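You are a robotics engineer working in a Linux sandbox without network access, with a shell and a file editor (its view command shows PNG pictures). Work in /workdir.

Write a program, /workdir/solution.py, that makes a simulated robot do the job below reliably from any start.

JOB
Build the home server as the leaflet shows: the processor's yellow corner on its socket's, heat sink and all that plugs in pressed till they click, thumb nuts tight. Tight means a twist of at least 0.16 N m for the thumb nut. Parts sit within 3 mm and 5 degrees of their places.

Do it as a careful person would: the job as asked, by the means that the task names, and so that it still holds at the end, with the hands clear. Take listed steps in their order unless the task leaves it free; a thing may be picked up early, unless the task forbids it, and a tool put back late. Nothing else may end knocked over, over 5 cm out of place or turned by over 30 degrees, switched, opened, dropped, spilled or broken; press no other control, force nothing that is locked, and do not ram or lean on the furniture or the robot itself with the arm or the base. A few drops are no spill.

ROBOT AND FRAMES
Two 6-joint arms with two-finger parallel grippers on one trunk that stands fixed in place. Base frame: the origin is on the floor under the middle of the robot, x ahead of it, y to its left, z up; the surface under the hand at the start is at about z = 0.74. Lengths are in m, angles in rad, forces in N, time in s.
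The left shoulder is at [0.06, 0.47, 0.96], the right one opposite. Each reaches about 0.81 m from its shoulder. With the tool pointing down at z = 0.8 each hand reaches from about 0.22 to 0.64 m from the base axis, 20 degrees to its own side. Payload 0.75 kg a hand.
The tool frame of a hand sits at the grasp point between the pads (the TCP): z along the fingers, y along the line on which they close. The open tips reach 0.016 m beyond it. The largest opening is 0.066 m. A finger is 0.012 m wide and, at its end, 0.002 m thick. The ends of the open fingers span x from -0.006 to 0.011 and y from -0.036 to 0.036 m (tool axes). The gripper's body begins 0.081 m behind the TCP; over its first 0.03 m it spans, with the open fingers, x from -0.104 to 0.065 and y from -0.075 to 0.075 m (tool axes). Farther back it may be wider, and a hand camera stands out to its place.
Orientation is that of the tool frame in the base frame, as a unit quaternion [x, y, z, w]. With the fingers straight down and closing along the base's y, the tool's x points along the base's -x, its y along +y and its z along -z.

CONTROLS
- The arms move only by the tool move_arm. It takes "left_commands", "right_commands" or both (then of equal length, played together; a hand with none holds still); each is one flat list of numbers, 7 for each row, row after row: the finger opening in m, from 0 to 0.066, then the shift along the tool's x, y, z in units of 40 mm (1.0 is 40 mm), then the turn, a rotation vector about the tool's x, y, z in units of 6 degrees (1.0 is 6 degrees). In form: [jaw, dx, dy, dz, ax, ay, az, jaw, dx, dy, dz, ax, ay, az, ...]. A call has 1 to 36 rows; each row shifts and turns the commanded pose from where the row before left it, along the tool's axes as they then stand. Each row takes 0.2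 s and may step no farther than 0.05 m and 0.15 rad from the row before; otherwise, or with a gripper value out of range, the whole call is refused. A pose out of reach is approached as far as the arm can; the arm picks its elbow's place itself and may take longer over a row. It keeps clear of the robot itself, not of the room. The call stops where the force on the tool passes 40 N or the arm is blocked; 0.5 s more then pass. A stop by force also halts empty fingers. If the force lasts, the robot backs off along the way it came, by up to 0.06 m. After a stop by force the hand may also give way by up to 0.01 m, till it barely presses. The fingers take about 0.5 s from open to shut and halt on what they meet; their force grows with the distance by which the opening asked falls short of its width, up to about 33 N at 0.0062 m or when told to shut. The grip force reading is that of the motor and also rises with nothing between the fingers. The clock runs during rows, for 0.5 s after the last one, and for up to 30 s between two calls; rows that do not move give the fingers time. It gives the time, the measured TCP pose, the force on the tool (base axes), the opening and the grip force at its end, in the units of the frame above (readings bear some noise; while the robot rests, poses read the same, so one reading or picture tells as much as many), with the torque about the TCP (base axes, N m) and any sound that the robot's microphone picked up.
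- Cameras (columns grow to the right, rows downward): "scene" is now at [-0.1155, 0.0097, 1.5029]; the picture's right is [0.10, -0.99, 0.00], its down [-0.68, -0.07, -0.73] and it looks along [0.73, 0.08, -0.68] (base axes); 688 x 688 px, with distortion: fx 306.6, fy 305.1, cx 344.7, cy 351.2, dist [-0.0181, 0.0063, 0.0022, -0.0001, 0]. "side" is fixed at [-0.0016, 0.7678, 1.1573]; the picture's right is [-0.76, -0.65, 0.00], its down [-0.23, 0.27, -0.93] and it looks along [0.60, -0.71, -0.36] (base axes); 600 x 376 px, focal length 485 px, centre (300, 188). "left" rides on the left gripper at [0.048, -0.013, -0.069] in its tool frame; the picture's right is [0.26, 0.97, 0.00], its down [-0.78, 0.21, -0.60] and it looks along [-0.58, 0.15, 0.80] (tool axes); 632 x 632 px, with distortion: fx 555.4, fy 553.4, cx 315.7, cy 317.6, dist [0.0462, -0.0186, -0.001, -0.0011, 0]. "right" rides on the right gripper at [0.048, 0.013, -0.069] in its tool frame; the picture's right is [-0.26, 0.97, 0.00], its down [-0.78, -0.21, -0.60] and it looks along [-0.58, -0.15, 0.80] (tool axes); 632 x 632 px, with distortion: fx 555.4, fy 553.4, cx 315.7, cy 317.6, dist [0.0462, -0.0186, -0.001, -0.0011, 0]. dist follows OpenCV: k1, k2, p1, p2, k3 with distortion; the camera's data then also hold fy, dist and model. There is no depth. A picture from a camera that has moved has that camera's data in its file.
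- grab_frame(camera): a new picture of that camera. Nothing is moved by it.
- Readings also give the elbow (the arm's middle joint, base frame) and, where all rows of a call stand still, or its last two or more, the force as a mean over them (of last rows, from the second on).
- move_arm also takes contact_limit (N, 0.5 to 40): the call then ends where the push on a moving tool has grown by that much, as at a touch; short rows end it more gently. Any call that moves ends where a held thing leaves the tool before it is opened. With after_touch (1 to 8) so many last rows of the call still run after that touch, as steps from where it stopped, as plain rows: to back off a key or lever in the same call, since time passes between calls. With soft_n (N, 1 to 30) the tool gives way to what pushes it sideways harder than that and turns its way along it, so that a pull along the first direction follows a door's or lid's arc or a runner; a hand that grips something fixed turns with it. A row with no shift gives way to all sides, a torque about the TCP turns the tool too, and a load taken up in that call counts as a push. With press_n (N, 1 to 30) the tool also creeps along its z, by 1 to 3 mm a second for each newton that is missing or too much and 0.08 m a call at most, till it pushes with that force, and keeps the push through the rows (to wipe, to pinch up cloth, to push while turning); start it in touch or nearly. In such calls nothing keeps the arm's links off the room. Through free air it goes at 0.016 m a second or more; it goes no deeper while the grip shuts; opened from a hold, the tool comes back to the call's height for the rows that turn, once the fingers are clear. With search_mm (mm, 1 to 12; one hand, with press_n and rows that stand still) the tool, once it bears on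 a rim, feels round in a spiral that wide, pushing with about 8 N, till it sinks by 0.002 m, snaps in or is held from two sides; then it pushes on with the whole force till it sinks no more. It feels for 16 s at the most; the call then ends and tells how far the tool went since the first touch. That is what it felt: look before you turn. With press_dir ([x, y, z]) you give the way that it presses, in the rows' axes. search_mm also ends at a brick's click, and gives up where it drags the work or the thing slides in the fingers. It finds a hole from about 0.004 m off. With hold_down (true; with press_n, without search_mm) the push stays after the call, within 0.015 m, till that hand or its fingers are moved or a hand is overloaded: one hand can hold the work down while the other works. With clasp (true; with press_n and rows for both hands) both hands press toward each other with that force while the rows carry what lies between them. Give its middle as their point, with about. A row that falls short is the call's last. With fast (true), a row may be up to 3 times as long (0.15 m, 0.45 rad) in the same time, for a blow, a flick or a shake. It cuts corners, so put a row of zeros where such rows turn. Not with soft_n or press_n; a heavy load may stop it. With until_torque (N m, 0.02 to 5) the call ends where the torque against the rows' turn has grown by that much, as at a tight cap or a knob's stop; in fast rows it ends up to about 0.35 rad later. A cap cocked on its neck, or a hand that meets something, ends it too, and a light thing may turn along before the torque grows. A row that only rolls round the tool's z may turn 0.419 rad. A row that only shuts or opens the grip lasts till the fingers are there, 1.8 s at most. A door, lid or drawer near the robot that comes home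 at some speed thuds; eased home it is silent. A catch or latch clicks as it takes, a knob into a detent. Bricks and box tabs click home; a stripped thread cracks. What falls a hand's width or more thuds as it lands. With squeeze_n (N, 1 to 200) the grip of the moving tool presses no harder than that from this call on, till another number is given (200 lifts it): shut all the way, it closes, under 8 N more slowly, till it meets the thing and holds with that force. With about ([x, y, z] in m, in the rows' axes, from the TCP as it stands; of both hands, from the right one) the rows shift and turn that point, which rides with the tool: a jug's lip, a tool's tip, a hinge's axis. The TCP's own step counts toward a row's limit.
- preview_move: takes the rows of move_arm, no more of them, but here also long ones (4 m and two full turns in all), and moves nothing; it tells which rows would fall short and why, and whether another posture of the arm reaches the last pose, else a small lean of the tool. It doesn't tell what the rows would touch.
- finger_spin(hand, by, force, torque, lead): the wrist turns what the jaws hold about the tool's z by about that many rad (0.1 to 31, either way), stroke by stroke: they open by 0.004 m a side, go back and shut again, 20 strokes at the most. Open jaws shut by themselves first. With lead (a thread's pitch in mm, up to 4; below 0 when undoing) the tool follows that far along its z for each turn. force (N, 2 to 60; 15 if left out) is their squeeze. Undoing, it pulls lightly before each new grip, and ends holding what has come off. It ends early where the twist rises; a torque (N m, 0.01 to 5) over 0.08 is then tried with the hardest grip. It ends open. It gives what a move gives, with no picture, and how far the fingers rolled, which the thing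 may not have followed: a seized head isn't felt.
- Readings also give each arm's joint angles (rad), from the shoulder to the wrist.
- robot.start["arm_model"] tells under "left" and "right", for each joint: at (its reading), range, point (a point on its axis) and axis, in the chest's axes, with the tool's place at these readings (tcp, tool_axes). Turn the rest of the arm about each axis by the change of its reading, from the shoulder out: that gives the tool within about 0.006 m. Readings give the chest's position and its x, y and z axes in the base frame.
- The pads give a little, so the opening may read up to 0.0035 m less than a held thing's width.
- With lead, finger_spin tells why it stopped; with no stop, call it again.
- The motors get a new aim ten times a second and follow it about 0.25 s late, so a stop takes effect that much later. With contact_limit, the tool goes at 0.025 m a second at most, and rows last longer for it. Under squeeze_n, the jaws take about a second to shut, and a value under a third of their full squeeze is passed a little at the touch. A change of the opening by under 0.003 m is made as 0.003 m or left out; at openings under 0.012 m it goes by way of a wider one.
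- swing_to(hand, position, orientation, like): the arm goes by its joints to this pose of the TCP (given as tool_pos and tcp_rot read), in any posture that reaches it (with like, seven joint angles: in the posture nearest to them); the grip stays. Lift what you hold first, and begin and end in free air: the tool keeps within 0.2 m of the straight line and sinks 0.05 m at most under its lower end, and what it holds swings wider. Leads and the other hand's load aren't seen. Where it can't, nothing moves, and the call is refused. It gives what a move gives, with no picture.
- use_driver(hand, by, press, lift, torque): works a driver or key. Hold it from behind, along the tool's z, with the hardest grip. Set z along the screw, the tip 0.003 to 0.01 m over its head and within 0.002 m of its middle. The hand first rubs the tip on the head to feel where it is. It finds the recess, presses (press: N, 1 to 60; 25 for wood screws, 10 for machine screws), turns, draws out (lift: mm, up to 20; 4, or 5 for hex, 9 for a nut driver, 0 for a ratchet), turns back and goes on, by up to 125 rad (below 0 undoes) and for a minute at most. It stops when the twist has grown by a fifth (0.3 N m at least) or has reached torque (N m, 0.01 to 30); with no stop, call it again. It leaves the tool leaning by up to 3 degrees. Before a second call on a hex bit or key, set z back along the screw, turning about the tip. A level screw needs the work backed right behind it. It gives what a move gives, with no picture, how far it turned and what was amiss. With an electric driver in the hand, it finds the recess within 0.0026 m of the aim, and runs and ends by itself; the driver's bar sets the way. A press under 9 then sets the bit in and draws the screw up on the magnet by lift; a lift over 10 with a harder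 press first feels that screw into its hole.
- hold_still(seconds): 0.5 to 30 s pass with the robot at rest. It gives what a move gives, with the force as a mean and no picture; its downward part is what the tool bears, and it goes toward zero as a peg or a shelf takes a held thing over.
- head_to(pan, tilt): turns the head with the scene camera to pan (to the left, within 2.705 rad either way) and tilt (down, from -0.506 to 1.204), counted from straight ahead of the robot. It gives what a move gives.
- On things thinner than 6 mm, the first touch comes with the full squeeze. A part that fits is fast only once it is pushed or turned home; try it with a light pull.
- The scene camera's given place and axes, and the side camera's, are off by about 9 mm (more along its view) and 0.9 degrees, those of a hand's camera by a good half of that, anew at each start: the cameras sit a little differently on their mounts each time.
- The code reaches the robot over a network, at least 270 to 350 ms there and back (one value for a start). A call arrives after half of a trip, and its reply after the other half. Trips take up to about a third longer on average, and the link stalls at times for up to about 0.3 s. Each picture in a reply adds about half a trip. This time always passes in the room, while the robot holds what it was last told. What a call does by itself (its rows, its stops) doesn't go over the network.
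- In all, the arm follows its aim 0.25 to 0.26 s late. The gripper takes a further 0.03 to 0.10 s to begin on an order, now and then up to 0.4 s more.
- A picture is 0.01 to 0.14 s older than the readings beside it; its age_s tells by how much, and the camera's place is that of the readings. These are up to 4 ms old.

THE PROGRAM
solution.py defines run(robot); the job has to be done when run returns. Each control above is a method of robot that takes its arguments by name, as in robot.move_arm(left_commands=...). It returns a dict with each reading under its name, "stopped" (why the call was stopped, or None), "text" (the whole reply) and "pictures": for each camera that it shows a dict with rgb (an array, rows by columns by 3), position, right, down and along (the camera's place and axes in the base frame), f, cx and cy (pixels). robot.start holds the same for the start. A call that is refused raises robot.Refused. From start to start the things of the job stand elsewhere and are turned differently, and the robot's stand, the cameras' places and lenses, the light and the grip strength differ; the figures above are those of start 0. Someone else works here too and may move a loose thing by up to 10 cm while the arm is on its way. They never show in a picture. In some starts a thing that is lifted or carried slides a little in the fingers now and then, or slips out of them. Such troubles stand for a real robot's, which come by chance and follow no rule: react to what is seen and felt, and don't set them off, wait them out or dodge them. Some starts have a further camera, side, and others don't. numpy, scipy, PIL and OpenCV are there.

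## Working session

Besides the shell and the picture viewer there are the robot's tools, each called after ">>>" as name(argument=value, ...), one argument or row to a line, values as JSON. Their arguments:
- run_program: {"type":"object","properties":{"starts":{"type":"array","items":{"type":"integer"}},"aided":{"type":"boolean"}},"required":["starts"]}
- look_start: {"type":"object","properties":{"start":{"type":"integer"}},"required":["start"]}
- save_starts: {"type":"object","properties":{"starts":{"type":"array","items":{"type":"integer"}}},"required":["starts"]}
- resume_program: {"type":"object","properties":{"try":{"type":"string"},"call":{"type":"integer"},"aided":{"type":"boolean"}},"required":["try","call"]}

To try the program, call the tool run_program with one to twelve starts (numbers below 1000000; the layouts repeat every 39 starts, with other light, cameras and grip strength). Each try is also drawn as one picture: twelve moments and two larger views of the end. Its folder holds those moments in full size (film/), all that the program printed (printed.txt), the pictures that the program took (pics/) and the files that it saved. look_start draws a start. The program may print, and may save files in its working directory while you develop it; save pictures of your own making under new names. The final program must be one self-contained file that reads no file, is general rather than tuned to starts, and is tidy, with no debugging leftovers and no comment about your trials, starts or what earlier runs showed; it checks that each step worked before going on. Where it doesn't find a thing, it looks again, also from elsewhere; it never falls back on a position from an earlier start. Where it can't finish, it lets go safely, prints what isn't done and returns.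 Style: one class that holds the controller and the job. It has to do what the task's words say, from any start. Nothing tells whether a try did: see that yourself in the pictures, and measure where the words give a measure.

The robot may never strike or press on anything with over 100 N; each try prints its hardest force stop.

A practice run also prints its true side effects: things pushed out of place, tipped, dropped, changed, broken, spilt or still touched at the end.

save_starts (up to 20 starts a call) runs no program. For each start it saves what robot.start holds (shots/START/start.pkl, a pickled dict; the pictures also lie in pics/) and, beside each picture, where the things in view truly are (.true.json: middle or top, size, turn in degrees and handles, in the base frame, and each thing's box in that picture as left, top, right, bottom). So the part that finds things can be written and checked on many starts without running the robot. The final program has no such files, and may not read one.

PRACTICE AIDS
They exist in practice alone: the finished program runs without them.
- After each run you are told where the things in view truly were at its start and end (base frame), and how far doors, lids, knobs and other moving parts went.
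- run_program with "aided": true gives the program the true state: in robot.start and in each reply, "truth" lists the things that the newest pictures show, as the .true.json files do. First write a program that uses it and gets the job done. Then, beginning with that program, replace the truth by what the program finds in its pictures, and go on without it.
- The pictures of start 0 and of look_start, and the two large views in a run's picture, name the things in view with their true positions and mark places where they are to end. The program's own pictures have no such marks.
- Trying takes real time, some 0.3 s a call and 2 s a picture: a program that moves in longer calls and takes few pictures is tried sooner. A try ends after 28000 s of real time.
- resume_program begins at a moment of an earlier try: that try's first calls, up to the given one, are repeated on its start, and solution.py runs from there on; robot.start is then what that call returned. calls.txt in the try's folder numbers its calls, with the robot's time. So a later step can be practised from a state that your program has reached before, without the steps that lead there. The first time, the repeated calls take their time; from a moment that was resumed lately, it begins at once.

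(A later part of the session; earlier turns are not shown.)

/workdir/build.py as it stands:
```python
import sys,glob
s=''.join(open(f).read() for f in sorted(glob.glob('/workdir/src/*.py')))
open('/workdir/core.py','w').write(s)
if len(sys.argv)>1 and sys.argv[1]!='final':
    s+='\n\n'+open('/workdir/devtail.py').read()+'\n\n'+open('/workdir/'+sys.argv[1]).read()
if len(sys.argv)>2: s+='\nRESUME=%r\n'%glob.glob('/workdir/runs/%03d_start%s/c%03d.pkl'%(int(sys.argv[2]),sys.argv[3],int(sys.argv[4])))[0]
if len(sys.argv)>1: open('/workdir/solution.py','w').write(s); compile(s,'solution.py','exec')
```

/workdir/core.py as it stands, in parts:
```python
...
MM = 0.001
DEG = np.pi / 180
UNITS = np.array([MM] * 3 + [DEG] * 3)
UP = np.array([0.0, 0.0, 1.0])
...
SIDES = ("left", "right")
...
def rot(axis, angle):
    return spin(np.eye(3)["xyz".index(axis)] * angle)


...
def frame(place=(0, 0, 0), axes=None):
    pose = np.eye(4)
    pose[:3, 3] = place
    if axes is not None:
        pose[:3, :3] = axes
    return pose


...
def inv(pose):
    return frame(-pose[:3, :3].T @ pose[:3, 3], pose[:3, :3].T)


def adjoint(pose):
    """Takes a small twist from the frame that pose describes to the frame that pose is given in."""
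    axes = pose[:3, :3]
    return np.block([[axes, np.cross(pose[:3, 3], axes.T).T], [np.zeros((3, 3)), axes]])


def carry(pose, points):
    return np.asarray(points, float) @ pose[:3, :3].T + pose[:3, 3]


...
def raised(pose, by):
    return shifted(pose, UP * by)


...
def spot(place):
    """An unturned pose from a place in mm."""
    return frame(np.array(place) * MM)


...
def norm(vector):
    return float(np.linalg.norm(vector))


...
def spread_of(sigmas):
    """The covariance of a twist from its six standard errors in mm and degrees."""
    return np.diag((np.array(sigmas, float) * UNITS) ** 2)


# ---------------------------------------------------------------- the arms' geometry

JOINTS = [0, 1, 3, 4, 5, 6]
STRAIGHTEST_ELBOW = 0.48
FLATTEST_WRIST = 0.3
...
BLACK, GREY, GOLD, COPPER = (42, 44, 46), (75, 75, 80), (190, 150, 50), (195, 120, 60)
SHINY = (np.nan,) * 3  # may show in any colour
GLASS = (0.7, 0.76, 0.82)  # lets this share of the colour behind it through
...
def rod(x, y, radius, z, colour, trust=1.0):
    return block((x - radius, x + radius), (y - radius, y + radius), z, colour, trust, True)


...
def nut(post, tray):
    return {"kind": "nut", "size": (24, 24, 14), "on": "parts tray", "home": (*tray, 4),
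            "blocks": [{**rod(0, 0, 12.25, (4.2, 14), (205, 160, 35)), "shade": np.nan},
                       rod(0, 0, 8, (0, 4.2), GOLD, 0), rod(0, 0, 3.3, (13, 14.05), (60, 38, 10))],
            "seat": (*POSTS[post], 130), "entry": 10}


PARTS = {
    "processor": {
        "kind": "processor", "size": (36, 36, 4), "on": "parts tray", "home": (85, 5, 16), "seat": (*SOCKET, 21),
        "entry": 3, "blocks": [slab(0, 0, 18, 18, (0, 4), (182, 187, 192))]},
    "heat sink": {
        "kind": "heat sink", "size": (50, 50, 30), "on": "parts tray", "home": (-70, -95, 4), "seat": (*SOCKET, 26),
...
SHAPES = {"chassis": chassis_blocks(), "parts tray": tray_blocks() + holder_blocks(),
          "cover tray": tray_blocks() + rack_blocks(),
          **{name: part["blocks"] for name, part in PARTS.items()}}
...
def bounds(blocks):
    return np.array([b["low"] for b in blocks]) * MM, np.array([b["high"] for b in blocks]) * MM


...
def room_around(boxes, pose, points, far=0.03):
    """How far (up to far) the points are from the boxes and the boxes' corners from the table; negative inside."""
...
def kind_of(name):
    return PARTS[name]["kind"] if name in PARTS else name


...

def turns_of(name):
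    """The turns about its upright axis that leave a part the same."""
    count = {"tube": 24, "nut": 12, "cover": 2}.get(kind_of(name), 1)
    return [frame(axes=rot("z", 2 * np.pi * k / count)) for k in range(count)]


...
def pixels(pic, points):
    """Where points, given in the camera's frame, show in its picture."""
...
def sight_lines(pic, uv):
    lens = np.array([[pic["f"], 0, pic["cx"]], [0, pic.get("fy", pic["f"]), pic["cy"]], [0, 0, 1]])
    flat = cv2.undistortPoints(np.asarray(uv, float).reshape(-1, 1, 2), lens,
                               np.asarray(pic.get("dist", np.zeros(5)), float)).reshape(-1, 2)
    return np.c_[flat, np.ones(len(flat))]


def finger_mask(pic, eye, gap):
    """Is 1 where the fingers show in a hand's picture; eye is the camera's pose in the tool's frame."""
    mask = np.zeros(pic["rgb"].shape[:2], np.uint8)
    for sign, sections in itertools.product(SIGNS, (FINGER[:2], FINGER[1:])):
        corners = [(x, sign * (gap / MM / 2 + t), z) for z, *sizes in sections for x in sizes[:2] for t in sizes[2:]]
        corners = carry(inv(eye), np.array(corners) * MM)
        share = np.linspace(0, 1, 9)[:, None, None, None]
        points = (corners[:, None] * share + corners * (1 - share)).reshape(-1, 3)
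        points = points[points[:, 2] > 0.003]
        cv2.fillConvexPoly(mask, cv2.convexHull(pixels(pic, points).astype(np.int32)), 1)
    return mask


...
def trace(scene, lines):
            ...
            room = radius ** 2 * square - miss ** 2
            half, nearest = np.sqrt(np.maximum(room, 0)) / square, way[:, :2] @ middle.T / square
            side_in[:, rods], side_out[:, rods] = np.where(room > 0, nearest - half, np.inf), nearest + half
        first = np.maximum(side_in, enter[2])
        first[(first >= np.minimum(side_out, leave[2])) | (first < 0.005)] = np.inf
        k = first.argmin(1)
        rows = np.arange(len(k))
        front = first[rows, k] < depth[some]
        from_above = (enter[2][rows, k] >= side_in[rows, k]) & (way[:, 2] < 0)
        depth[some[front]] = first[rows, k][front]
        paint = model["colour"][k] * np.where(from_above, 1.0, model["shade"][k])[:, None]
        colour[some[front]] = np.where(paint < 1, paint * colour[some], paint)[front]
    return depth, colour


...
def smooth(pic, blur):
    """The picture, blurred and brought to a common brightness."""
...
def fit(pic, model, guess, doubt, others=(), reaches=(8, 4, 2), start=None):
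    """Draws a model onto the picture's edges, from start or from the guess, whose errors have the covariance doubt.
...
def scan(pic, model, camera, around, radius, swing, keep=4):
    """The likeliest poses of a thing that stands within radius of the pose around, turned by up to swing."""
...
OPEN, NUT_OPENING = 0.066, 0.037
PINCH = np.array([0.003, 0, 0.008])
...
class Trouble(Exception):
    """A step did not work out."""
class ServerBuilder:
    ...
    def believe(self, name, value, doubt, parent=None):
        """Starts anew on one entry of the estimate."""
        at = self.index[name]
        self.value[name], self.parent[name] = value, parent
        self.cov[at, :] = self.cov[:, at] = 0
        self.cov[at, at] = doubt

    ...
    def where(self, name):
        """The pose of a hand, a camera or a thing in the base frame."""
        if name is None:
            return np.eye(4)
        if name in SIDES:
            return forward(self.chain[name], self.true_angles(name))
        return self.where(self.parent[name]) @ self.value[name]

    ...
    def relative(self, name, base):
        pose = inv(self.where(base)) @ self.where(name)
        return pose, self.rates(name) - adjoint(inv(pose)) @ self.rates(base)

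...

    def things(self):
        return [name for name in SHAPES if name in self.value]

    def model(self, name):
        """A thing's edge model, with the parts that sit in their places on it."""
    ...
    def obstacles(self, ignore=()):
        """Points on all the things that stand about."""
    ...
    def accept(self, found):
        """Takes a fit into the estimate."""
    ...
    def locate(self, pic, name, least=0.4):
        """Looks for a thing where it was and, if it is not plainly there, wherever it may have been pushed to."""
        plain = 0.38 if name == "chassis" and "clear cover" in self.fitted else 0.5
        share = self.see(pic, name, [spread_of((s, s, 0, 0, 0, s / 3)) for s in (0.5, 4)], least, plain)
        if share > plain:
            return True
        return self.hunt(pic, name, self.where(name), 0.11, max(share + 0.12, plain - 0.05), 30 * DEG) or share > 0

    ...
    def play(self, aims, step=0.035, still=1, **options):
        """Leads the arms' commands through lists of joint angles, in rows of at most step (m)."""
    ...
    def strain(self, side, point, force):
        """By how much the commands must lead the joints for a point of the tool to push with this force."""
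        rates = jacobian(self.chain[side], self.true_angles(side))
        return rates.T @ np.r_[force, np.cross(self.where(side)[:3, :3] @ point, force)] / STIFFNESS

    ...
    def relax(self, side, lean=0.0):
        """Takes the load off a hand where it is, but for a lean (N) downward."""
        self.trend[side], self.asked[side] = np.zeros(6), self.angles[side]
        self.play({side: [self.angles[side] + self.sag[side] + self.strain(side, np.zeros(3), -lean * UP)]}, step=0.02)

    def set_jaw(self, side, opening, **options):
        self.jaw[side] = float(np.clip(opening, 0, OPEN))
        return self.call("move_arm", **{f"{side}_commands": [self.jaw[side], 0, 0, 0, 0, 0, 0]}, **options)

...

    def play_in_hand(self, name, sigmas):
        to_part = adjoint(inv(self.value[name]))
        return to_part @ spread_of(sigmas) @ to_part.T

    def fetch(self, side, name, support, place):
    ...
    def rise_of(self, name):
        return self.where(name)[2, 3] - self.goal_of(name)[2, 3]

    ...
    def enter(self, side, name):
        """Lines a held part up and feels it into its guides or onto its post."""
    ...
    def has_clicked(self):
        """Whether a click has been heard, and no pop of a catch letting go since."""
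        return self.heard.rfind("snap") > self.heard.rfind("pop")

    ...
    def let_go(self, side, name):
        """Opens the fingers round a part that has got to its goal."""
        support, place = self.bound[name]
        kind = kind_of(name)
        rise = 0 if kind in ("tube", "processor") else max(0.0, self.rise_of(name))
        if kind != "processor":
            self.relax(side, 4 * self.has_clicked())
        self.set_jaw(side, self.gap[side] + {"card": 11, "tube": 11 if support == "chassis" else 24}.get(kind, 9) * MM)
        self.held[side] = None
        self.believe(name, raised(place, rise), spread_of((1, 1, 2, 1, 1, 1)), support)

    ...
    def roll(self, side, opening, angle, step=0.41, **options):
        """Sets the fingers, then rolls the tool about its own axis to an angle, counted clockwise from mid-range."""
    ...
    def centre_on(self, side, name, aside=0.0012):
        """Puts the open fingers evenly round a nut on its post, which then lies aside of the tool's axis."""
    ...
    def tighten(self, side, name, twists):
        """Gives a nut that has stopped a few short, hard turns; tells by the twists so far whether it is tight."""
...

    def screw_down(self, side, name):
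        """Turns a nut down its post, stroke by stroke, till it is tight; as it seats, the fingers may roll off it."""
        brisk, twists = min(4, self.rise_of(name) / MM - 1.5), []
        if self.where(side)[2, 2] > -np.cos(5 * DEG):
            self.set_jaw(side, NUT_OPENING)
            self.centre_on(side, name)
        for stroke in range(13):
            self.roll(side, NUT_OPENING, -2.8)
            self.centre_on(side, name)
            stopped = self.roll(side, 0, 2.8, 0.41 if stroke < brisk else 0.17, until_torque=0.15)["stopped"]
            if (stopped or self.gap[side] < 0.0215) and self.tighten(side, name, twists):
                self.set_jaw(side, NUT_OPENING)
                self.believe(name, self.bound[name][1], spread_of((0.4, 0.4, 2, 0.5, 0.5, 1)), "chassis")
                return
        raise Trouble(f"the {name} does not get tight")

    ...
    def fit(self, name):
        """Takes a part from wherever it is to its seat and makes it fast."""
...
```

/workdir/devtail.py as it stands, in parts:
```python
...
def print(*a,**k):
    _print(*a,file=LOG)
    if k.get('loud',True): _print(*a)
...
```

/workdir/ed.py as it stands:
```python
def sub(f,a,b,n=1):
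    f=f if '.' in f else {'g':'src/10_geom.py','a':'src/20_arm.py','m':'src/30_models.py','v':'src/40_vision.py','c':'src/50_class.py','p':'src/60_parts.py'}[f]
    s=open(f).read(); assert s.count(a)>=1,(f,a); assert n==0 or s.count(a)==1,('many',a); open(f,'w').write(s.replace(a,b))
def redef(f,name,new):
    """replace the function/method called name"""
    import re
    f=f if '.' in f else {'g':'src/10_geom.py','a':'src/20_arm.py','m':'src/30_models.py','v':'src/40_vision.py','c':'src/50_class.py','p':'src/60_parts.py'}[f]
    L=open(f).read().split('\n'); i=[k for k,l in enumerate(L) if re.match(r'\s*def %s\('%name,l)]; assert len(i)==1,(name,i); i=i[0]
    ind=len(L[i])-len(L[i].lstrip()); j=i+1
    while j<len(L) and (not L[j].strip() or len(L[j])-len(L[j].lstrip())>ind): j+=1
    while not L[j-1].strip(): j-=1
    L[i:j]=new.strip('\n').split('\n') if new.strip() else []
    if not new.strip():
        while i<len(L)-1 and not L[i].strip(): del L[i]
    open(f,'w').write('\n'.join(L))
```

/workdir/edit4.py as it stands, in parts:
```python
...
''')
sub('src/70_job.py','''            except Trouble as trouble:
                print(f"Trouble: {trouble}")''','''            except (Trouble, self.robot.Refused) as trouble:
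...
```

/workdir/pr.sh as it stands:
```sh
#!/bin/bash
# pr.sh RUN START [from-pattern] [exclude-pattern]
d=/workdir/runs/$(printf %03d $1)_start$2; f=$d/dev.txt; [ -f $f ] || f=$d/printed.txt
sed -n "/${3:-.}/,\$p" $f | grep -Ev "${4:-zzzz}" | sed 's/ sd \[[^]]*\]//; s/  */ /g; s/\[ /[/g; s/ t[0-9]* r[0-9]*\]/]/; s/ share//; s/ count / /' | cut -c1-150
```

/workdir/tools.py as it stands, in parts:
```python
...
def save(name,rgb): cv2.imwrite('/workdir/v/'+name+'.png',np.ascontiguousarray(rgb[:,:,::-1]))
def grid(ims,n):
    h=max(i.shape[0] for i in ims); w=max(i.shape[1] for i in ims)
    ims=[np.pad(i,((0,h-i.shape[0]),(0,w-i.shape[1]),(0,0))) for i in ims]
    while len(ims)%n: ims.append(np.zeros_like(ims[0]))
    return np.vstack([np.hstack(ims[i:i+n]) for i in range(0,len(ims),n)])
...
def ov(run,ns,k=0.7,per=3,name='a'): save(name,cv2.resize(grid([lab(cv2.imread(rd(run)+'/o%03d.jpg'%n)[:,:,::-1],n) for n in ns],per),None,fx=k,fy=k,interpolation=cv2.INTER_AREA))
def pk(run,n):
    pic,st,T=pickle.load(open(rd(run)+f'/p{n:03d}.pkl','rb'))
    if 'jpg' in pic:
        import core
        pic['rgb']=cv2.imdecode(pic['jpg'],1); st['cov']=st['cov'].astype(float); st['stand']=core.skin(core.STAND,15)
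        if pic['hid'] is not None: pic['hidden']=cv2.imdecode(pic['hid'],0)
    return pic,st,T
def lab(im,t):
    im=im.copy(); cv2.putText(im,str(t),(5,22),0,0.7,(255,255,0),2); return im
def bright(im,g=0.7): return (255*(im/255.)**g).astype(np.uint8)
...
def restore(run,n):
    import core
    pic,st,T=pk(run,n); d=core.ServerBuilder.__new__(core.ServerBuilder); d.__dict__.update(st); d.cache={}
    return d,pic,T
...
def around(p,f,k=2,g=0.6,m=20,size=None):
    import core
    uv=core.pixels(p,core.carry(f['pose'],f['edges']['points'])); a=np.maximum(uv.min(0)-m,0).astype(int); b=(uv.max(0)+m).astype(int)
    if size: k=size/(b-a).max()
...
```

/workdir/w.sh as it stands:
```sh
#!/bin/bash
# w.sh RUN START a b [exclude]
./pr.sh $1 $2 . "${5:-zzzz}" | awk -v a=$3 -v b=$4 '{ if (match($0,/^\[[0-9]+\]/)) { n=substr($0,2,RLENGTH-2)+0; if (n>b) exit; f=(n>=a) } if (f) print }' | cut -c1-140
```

```bash
cd /workdir && ./w.sh 45 239 405 430 | cut -c1-160 | head -40; python3 -c "
from tools import *
ov((45,239),[93,94,95,96,97,98],0.7,3)"
```

```text
[405] bear [-0. -0. -10.] F [8.6 -10.2 17.1] [-0.9 -0.6 1.3 0.1 -0.3 -0.1] gap 6.1
 !heard 406 snap
[406] bear [-0. -0. -18.] F [10.9 -12.4 24.3] [0.3 0.3 0.1 0.3 -0.6 -0.0] gap 6.1
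[407] bear [-0. -0. -23.] F [13.4 -14.8 30.2] [0.7 0.7 -0.0 0.4 -0.8 -0.0] gap 6.1
[411] pic 93 right chassis 0.71 249 move [-0.1 -0.0 0.3 0.0 -0.0 0.0]
[411] pic 93 right yellow drive 0.87 132 move [-0.4 -0.3 -0.0 -0.4 -0.1 0.1]
[411] SITS yellow drive True [-0.4 -0.2 -0.0 -0.4 -0.1 0.1]
[411] MARK install red drive
[411] GRIP left red drive merit 1.69 [0.0 3.0 99.0] tilt 0
[411] GRIP left red drive merit 0.91 [0.0 3.0 99.0] tilt 0
[413] pic 94 left parts tray 0.62 140 move [0.3 0.2 -0.1 -0.0 0.0 -0.0]
[413] pic 94 left red drive 0.38 45 move [0.0 -0.0 -0.1 -0.1 0.0 -0.1]
[413] pic 94 left red drive 0.38 45 move [0.0 -0.0 -0.1 -0.1 -0.0 -0.1]
[414] settle 1 [1.2 -3.7 -25.7 -0.5 -0.5 0.4] -> [0.7 -1.5 -0.4 0.2 -0.3 -0.1]
[416] settle 1 [1.0 2.9 -0.2 0.1 0.0 0.3] -> [0.7 1.0 0.0 -0.5 0.1 0.1]
 !call 419 move_arm stopped in row 25 (left hand): the held thing left the tool; the commanded pose is now the measured one
 !heard 419 thud
Trouble: the left hand was stopped on its way
[419] REGROUP red drive
[419] MARK regroup
[425] pic 95 scene chassis 0.57 408 move [-0.3 0.5 0.8 0.0 0.1 0.0]
[427] pic 96 left chassis 0.69 362 move [0.5 0.3 0.9 0.0 -0.1 0.0]
[429] pic 97 left parts tray 0.64 21 move [0.8 0.3 0.1 0.0 -0.0 -0.1]
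[429] pic 97 left red drive 0.04 6 move [-0.1 -1.9 -0.7 0.9 -0.0 0.7]
[429] pic 97 left red drive 0.07 12 move [20.9 4.5 1.9 0.7 1.6 -3.5]
[429] pic 97 left red drive 0.05 1 move [1.0 -0.1 0.3 0.0 0.0 -0.7]
[429] pic 97 left red drive 0.06 1 move [1.3 0.1 0.1 0.0 0.0 -0.0]
[429] pic 97 left red drive 0.05 1 move [-1.1 0.1 0.3 -0.0 -0.0 -0.8]
[429] pic 97 left red drive 0.06 1 move [-1.3 -0.1 0.1 -0.0 0.0 -0.1]
[429] HUNT 97 red drive False 
```

View /workdir/v/a.png

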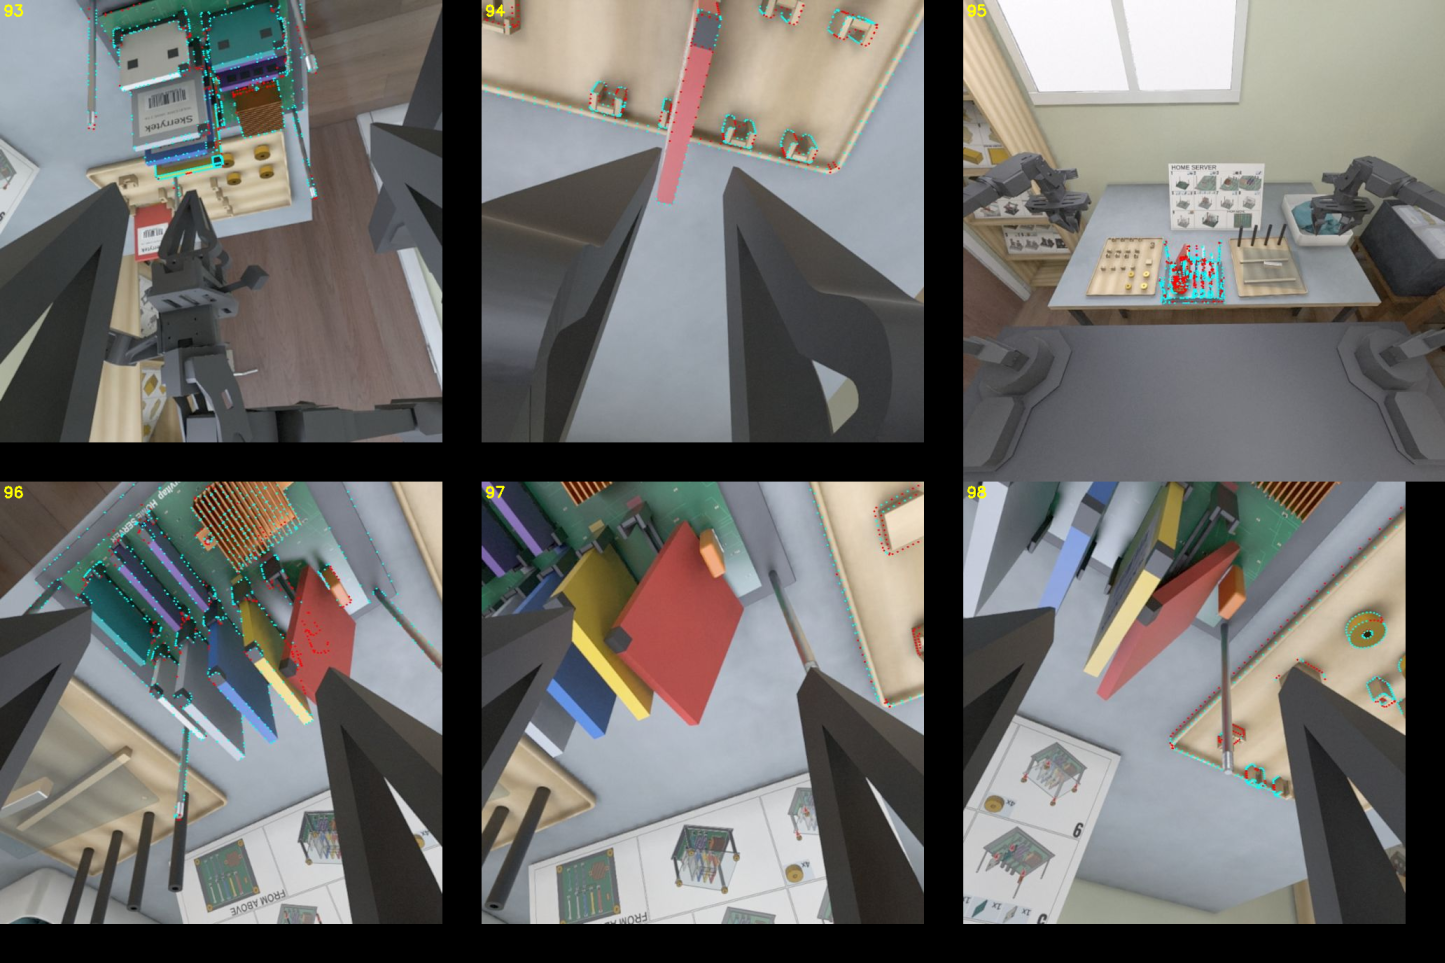

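```bash
cd /workdir && cp -r src old/src_045 && python3 - <<'E'
from ed import *
sub('p','''        if kind != "processor":
            self.relax(side, 4 * self.has_clicked())''','''        if kind not in ("processor", "nut"):
            self.relax(side, 4 * self.has_clicked())''')
redef('src/70_job.py','screw_down','''
    def stroke(self, side, name, step, lean):
        """Turns a nut by one stroke, leaning (N) on it; tells whether it stopped or the fingers rolled off it."""
        self.roll(side, NUT_OPENING, -2.8)
        self.centre_on(side, name)
        load = self.strain(side, PINCH, -lean * UP)
        if lean:
            self.jaw[side] = 0
            self.play({side: [self.aim[side] + load]}, still=0)
        if self.roll(side, 0, 2.8, step, until_torque=0.15)["stopped"] or self.gap[side] < 0.0215:
            return True
        if lean:
            self.jaw[side] = NUT_OPENING
            self.play({side: [self.aim[side] - load]}, still=0)
        return False

    def screw_down(self, side, name):
        """Turns a nut down its post till it is tight; before its thread has taken, it must not be lifted at all."""
        brisk, twists = min(4, self.rise_of(name) / MM - 1.5), []
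        if self.where(side)[2, 2] > -np.cos(5 * DEG):
            self.set_jaw(side, NUT_OPENING)
            self.centre_on(side, name)
        for k in range(13):
            if self.stroke(side, name, 0.41 if k < brisk else 0.17, 5 * (k < 2)) and self.tighten(side, name, twists):
                self.set_jaw(side, NUT_OPENING)
                self.believe(name, self.bound[name][1], spread_of((0.4, 0.4, 2, 0.5, 0.5, 1)), "chassis")
                return
        raise Trouble(f"the {name} does not get tight")
''')
E
python3 build.py; cat > t60.py <<'E'
from tools import *
import re,sys
from core import *
def ratios(pic):
    r,g,b=cv2.split(smooth(pic,1.5)); return r,g,b
ims=[]
cases=[((45,234),162),((45,234),164),((45,250),195),((45,250),197),((45,242),144),((45,245),142),((45,245),144)]
for d in sorted(glob.glob('runs/04[23]_*'))[::2]:
    t=open(d+'/dev.txt').read(); m=re.search(r'pic (\d+) left far right thumb nut',t)
    if m: cases.append(((int(d[5:8]),d.split('start')[1]),int(m.group(1))))
for run,n in cases:
    pic,st,T=pk(run,n); r,g,b=ratios(pic)
    v=np.clip((b/np.maximum(g,1))*255,0,255).astype(np.uint8)
    c=cv2.applyColorMap(v,cv2.COLORMAP_TURBO)[:,:,::-1]
    mask=(b<0.5*g)&(g>0.7*r)&(r>35)
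    im=bright(pic['rgb']); im[mask]=(255,0,255)
    ims.append(lab(im,'%s %d'%(run[1],n)))
    print(run,n,'b/g pct',np.round(np.percentile((b/np.maximum(g,1))[r>60],[0.2,1,3,10,25]),2))
save('a',cv2.resize(grid(ims,5),None,fx=0.5,fy=0.5,interpolation=cv2.INTER_AREA))
E
python3 t60.py
```

```text
(45, 234) 162 b/g pct [0.3  0.35 0.55 0.7  0.74]
(45, 234) 164 b/g pct [0.24 0.31 0.4  0.69 0.76]
(45, 250) 195 b/g pct [0.19 0.29 0.51 0.71 0.75]
(45, 250) 197 b/g pct [0.2  0.24 0.47 0.71 0.76]
(45, 242) 144 b/g pct [0.31 0.68 0.71 0.74 0.78]
(45, 245) 142 b/g pct [0.54 0.66 0.7  0.74 0.88]
(45, 245) 144 b/g pct [0.64 0.69 0.71 0.73 0.77]
```

View /workdir/v/a.png

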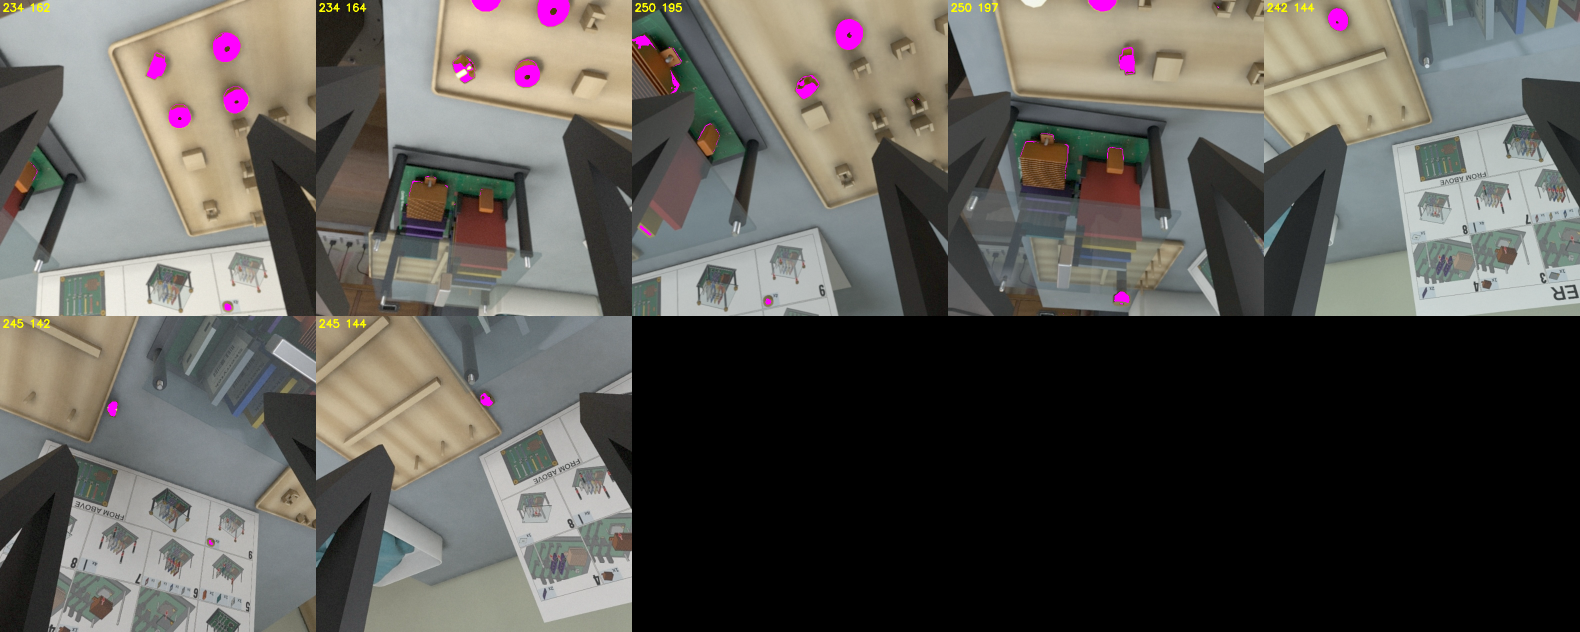

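```bash
cd /workdir && cat > t60.py <<'E'
from tools import *
import re,sys
from core import *
ims=[];cases=[]
for d in sorted(glob.glob('runs/04[0-3]_*')):
    t=open(d+'/dev.txt').read(); m=re.search(r'pic (\d+) left +far right thumb nut',t)
    if m: cases.append(((int(d[5:8]),d.split('start')[1]),int(m.group(1))))
rows=[]
for run,n in cases:
    d,pic,T=restore(run,n); r,g,b=cv2.split(smooth(pic,1.5))
    def at(P):
        uv=pixels(pic,carry(d.relative('parts tray','left camera')[0],np.array(P)*MM)).astype(int)
        uv=uv[(uv>3).all(1)&(uv<628).all(1)]; uv=uv[pic['hidden'][uv[:,1],uv[:,0]]==0]
        return (b/g)[uv[:,1],uv[:,0]],(g/r)[uv[:,1],uv[:,0]]
    nb,ng=at([(x+8*np.cos(a),y+8*np.sin(a),18) for x,y in((85,-115),(85,-60),(25,-115),(25,-60)) for a in np.arange(8)*.785])
    wb,wg=at([(55,y,4) for y in range(-135,-30,5)])
    rows.append((np.median(nb),np.median(ng),np.median(wb),np.median(wg)))
    mask=(b<0.52*g)&(g>0.7*r)&(r>35)
    im=bright(pic['rgb']); im[mask]=(255,0,255); ims.append(lab(im,'%s %d'%(run[1],n)))
rows=np.array(rows); print(len(rows)); print(np.round(np.nanpercentile(rows,[0,10,50,90,100],axis=0),2))
o=np.argsort(rows[:,2]); o2=np.argsort(-rows[:,0])
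save('a',cv2.resize(grid([ims[k] for k in [*o[:5],*o2[:5]]],5),None,fx=0.5,fy=0.5,interpolation=cv2.INTER_AREA))
E
python3 t60.py
```

```text
45
[[0.21 0.59 0.67 0.68]
 [0.24 0.74 0.71 0.85]
 [0.32 0.79 0.76 0.9 ]
 [0.38 0.83 0.8  0.94]
 [0.49 0.92 0.85 0.98]]
numpy/_core/fromnumeric.py:3860: RuntimeWarning: Mean of empty slice.
  return _methods._mean(a, axis=axis, dtype=dtype,
numpy/_core/_methods.py:144: RuntimeWarning: invalid value encountered in divide
  ret = ret.dtype.type(ret / rcount)
```

View /workdir/v/a.png

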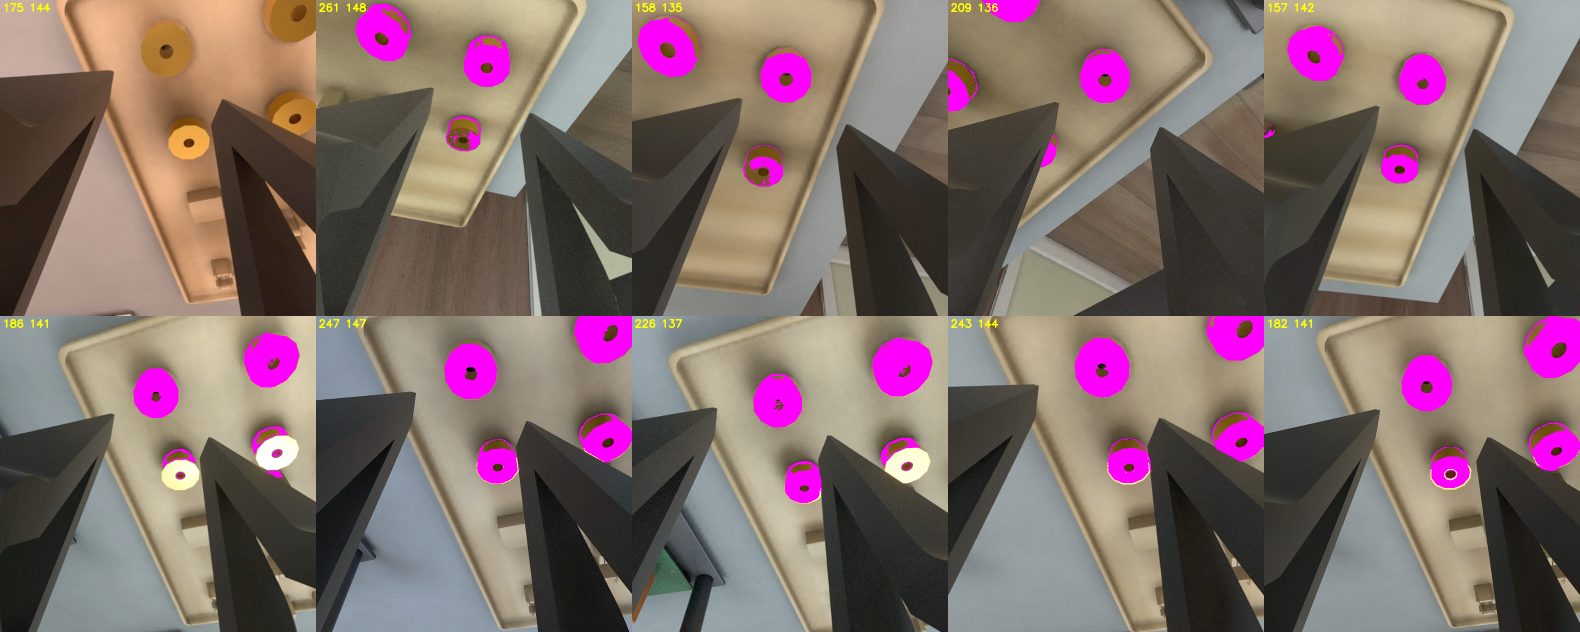

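```bash
cd /workdir && grep -n "rests_on" src/*.py; python3 - <<'E'
from ed import *
sub('m','''                       rod(0, 0, 8, (0, 4.2), GOLD, 0), rod(0, 0, 3.3, (13, 14.05), (60, 38, 10))],''',
'''                       rod(0, 0, 8, (0, 4.2), SHINY), rod(0, 0, 3.3, (-0.05, 14.05), (60, 38, 10))],''')
sub('m','''def turns_of(name):''','''def nut_lying(heading, tilt):
    """The pose of a nut whose disc is over the origin: upright, on its rim or upside down (tilt 0, 90, 180)."""
    axes = rot("z", heading * DEG) @ rot("y", tilt * DEG)
    return frame({0: 9.1, 90: 12.1, 180: 4.9}[tilt] * MM * UP, axes) @ spot((0, 0, -9.1))


def turns_of(name):''')
sub('v','''def finger_mask(''','''def brass_lines(pic):
    """The sight lines to those patches of a picture that have the colour of brass."""
    _, green, blue = cv2.split(smooth(pic, 1.5))
    mask = ((blue < 0.56 * green) & (green > 25) & (pic["hidden"] == 0)).astype(np.uint8)
    _, _, stats, middles = cv2.connectedComponentsWithStats(cv2.morphologyEx(mask, cv2.MORPH_CLOSE, np.ones((7, 7))))
    return sight_lines(pic, middles)[1:][(stats[1:, 4] > 150) & (stats[1:, 2:4].max(1) < 130)]


def finger_mask(''')
redef('c','hunt','''
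    def adopt(self, pic, name, guesses, least):
        """Tries guesses at a thing's pose, each with a doubt (base axes) and a handicap, and takes the best fit."""
        parent, before = self.parent[name], (self.value.get(name), self.cov.copy())
        taken = [self.where(twin)[:2, 3] for twin in self.things() if twin != name and kind_of(twin) == kind_of(name)]
        points, boxes = self.obstacles(ignore=(name,)), bounds(SHAPES[name])
        best = {"worth": least}
        for guess, doubt, handicap in guesses:
            free = name not in PARTS or room_around(boxes, raised(guess, 0.003), points) > -0.003
            if free and all(norm(guess[:2, 3] - place) > 0.012 for place in taken):
                start = inv(self.where(parent)) @ guess, doubt_in(frame(axes=guess[:3, :3]), doubt), parent
                self.believe(name, *start)
                found = self.match(pic, name)
                if found["count"] >= 12 and found["share"] - handicap >= best["worth"]:
                    best = {**found, "worth": found["share"] - handicap, "start": start}
        if "start" not in best:
            self.value[name], self.cov = before
            if before[0] is None:
                del self.value[name]
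            return False
        self.believe(name, *best["start"])
        wide = doubt_in(frame(axes=self.where(name)[:3, :3]), spread_of((40, 40, 0, 0, 0, 15)))
        self.accept({**best, "extra": wide, "doubt": best["doubt"] + wide})
        self.nested.discard(name)
        return True

    def hunt(self, pic, name, around, radius, least=0.4, swing=np.pi):
        """Searches a picture for a thing that stands within radius of a pose, turned by up to swing either way."""
        poses, step = scan(pic, self.model(name), inv(self.where(pic["camera"])), around, radius,
                           min(swing, np.pi / len(turns_of(name))))
        # The cover lies flat on its rails or, less likely, aslant on the tray's rim.
        stances = [(3, 1, 0) if name in PARTS else (1, 0.05, 0)]
        stances = [(1, 0.3, 0), (5, 4, 0.08)] if name == "clear cover" else stances
        return self.adopt(pic, name, [(pose, spread_of((step / MM / 2, step / MM / 2, height, lean, lean, 2)), handicap)
                                      for pose in poses for height, lean, handicap in stances], least)

    def hunt_nut(self, pic, name, least):
        """Searches a picture for a nut that may lie any way up, on the cover or down beside the chassis."""
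        camera, chassis, guesses = self.where(pic["camera"]), self.where("chassis"), []
        for line, floor in itertools.product(brass_lines(pic) @ camera[:3, :3].T, (0.002, 0.13)):
            place = camera[:3, 3] + line * (chassis[2, 3] + floor + 0.01 - camera[2, 3]) / min(line[2], -0.1)
            if self.over_chassis(place) == (floor > 0.1):
                guesses += [(frame(place - 0.01 * UP) @ nut_lying(*stance), spread_of((2.5, 2.5, 2, 1, 1, 10)), 0)
                            for stance in ((0, 0), (0, 180), *((heading, 90) for heading in range(0, 360, 30)))]
        return self.adopt(pic, name, guesses, least)
''')
sub('c','''    def things(self):''','''    def over_chassis(self, place):
        return (np.abs(carry(inv(self.where("chassis")), place)[:2]) < (0.115, 0.095)).all()

    def things(self):''')
sub('g','''    return np.diag((np.array(sigmas, float) * UNITS) ** 2)
''','''    return np.diag((np.array(sigmas, float) * UNITS) ** 2)


def doubt_in(pose, doubt):
    """Takes the covariance of a twist into the frame that pose describes."""
    return adjoint(inv(pose)) @ doubt @ adjoint(inv(pose)).T
''')
redef('p','play_in_hand','''
    def play_in_hand(self, name, sigmas):
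        return doubt_in(self.value[name], spread_of(sigmas))
''')
E
python3 build.py; ls runs/042_start212/ | grep -c jpg; grep -n "HUNT.*nut" runs/042_start212/dev.txt | head -4; grep -n "HUNT.*nut" runs/040_start156/dev.txt | head -4
cat > t61.py <<'E'
from tools import *
import re,sys,time
import core
from core import *
def test(run,n,name,show=True):
    d,pic,T=restore(run,n); log=[]
    m=d.match
    def match(p,nm,extra=0.0):
        g=d.where(nm); f=m(p,nm,extra); W=d.where(p['camera'])@f['pose']; log.append((f['share'],f['count'],W,f)); return f
    sup=d.parent[name]; d.locate(pic,sup,0.3) if sup not in SIDES else None
    d.match=match; t=time.time(); r=d.hunt_nut(pic,name,0.3); t=time.time()-t
    log=[l for l in log if l[1]>=12]; log.sort(key=lambda l:-l[0]); out=[]; seen=[]
    for s,c,W,f in log:
        if all(W[:3,2]@V[:3,2]<0.9 or norm(W[:3,3]-V[:3,3])>0.02 for V in seen):
            seen.append(W); out.append((s,c,W,f))
    print(run,n,'%.1fs'%t,' | '.join('%.2f c%d t%.0f h%.0f (%.0f %.0f %.0f)'%(s,c,np.arccos(np.clip(W[2,2],-1,1))/DEG,np.arctan2(W[1,2],W[0,2])/DEG,*carry(W,(0,0,0.0091))*1e3) for s,c,W,f in out[:3]))
    return [lab(around(pic,f,size=200),'%d %.2f'%(n,s)) for s,c,W,f in out[:2]]
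if __name__=='__main__':
    ims=[]
    for run,ns,name in (((45,234),(162,163,164),'far right'),((45,250),(195,196,197),'near right'),((45,242),(143,144),'far right'),((45,245),(142,144),'far right')):
        for n in ns: ims+=test(run,n,name+' thumb nut')
    save('a',grid(ims,6))
E
python3 t61.py
```

```text
src/50_class.py:95:    def rests_on(self, name, parent, doubt):
214
861:[928 t2101 r2090] HUNT 177 near left thumb nut False 
868:[930 t2106 r2094] HUNT 178 near left thumb nut False 
874:[932 t2113 r2098] HUNT 179 near left thumb nut False 
891:[941 t2141 r2120] HUNT 182 near left thumb nut False 
644:[708 t1582 r1653] HUNT 146 far right thumb nut False 
652:[710 t1587 r1658] HUNT 147 far right thumb nut False 
658:[712 t1594 r1663] HUNT 148 far right thumb nut False 
676:[721 t1624 r1692] HUNT 151 far right thumb nut False 
(45, 234) 162 7.1s 0.52 c42 t90 h140 (888 242 756) | 0.50 c60 t180 h-22 (891 247 750) | 0.49 c56 t90 h-21 (887 242 752)
(45, 234) 163 3.6s 0.72 c67 t90 h-134 (373 265 752) | 0.41 c46 t90 h45 (373 264 753) | 0.36 c36 t0 h-112 (372 263 751)
(45, 234) 164 5.2s 0.58 c64 t90 h-136 (372 262 754) | 0.53 c53 t90 h46 (372 262 753) | 0.40 c44 t90 h-30 (376 262 753)
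(45, 250) 195 5.2s 0.57 c64 t90 h15 (415 196 755) | 0.56 c69 t90 h-25 (799 -58 755) | 0.54 c67 t90 h-60 (798 -57 756)
(45, 250) 196 2.8s 0.62 c59 t90 h-166 (416 197 755) | 0.57 c65 t89 h16 (415 197 755) | 0.36 c35 t90 h-53 (417 194 754)
(45, 250) 197 4.2s 0.77 c53 t90 h15 (414 195 755) | 0.66 c61 t90 h-165 (414 195 755) | 0.38 c43 t90 h-23 (416 196 755)
(45, 242) 143 4.3s 0.37 c43 t90 h78 (462 24 886) | 0.32 c33 t90 h-101 (462 13 882) | 0.32 c39 t180 h43 (461 19 877)
(45, 242) 144 3.5s 0.63 c64 t0 h-60 (436 -188 752) | 0.55 c49 t180 h13 (437 -190 748) | 0.42 c42 t90 h116 (436 -188 755)
(45, 245) 142 2.9s 0.77 c64 t90 h101 (567 -138 753) | 0.63 c45 t90 h-90 (567 -147 754) | 0.45 c49 t90 h72 (565 -143 754)
(45, 245) 144 2.8s 0.49 c57 t90 h-81 (567 -138 753) | 0.46 c54 t90 h-21 (567 -140 755) | 0.44 c50 t180 h-61 (572 -142 749)
```

View /workdir/v/a.png

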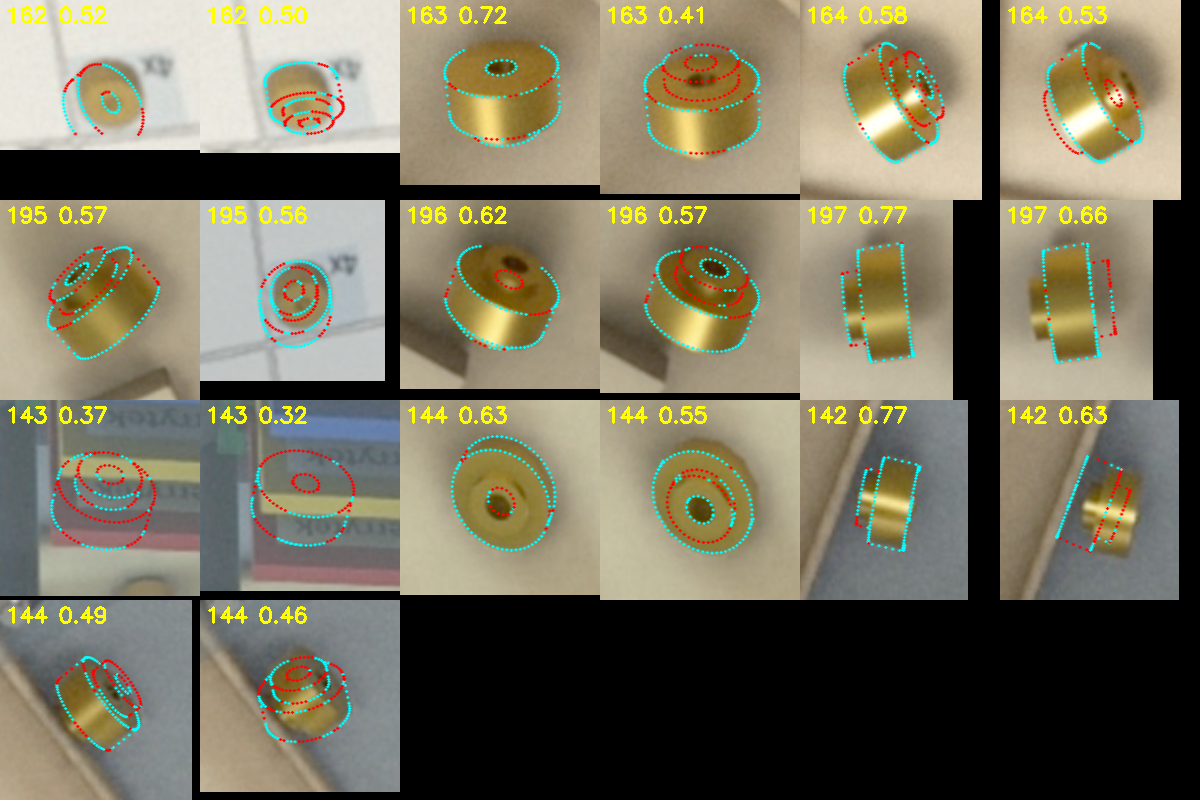

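```bash
cd /workdir && python3 - <<'E'
from ed import *
sub('m','''                       rod(0, 0, 8, (0, 4.2), SHINY), rod(0, 0, 3.3, (-0.05, 14.05), (60, 38, 10))],''',
'''                       {**rod(0, 0, 6.7, (0, 4.2), BRASS, 2), "shade": 1},
                       rod(0, 0, 3, (13, 14.05), BORE, 2), rod(0, 0, 3, (-0.05, 1), BORE, 4)],''')
sub('m','''(4.2, 14), (205, 160, 35)), "shade"''','''(4.2, 14), BRASS), "shade"''')
sub('m','''SHINY = (np.nan,) * 3''','''BRASS, BORE = (205, 160, 35), (60, 38, 10)
SHINY = (np.nan,) * 3''')
sub('v','''        from_above = (enter[2][rows, k] >= side_in[rows, k]) & (way[:, 2] < 0)
''','''        end_face = enter[2][rows, k] >= side_in[rows, k]
''')
sub('v','np.where(from_above, 1.0','np.where(end_face, 1.0')
sub('c','''            if self.over_chassis(place) == (floor > 0.1):''','''            if self.over_chassis(place) == (floor > 0.1) and place[0] < 0.68:''')
redef('c','rests_on','')
E
python3 build.py; sed -i "s/((45,245),(142,144),'far right'))/((45,245),(142,144),'far right'),((42,212),(177,178,179),'near left'),((40,156),(146,147,148),'far right'))/" t61.py; python3 t61.py
```

```text
(45, 234) 162 4.3s 0.42 c45 t90 h-132 (372 263 754) | 0.38 c59 t179 h147 (381 259 750) | 0.33 c44 t90 h-103 (371 265 753)
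(45, 234) 163 4.9s 0.74 c82 t90 h-134 (373 264 753) | 0.43 c46 t90 h47 (374 265 752) | 0.34 c42 t180 h-44 (370 261 745)
(45, 234) 164 6.4s 0.72 c82 t90 h-135 (372 262 754) | 0.45 c54 t90 h46 (372 262 753) | 0.41 c50 t90 h-171 (374 262 753)
(45, 250) 195 4.0s 0.71 c81 t90 h16 (415 196 754) | 0.40 c47 t90 h-165 (416 196 754) | 0.34 c42 t180 h147 (412 192 747)
(45, 250) 196 4.2s 0.75 c80 t90 h15 (415 197 756) | 0.56 c60 t91 h-165 (416 198 754) | 0.42 c54 t89 h105 (417 195 753)
(45, 250) 197 4.9s 0.78 c61 t90 h14 (414 196 756) | 0.50 c65 t90 h-165 (414 195 755) | 0.41 c51 t180 h150 (407 195 746)
(45, 242) 143 5.4s 0.37 c51 t90 h178 (460 20 883) | 0.36 c57 t180 h-76 (461 19 877) | 0.35 c54 t90 h81 (463 26 887)
(45, 242) 144 3.4s 0.88 c111 t180 h3 (437 -190 749) | 0.55 c71 t0 h-87 (436 -189 752) | 0.40 c49 t90 h119 (436 -188 755)
(45, 245) 142 2.3s 0.73 c74 t90 h101 (567 -138 753) | 0.58 c52 t90 h-90 (568 -147 755) | 0.40 c40 t89 h-61 (567 -142 754)
(45, 245) 144 2.8s 0.48 c50 t90 h68 (565 -139 753) | 0.44 c67 t179 h-52 (571 -147 749) | 0.40 c68 t90 h-27 (572 -137 755)
(42, 212) 177 1.6s 0.45 c56 t180 h28 (313 223 749) | 0.33 c34 t90 h-98 (306 228 754) | 0.29 c35 t89 h-177 (306 226 756)
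(42, 212) 178 3.8s 0.50 c72 t180 h51 (314 226 750) | 0.40 c44 t90 h-179 (307 225 753) | 0.30 c48 t90 h33 (426 465 750)
(42, 212) 179 4.7s 0.82 c15 t90 h-119 (437 -73 888) | 0.75 c19 t90 h58 (437 -74 888) | 0.55 c66 t180 h-116 (310 220 749)
(40, 156) 146 5.2s 0.70 c118 t90 h-14 (637 -82 752) | 0.47 c19 t90 h-27 (451 15 882) | 0.42 c67 t90 h64 (635 -80 753)
(40, 156) 147 4.7s 0.60 c70 t90 h-10 (637 -81 754) | 0.50 c49 t90 h141 (635 -83 753) | 0.42 c66 t180 h134 (633 -83 745)
(40, 156) 148 2.0s 0.79 c134 t90 h-14 (636 -81 752) | 0.44 c62 t90 h-135 (637 -81 753) | 0.42 c54 t1 h138 (636 -80 750)
```

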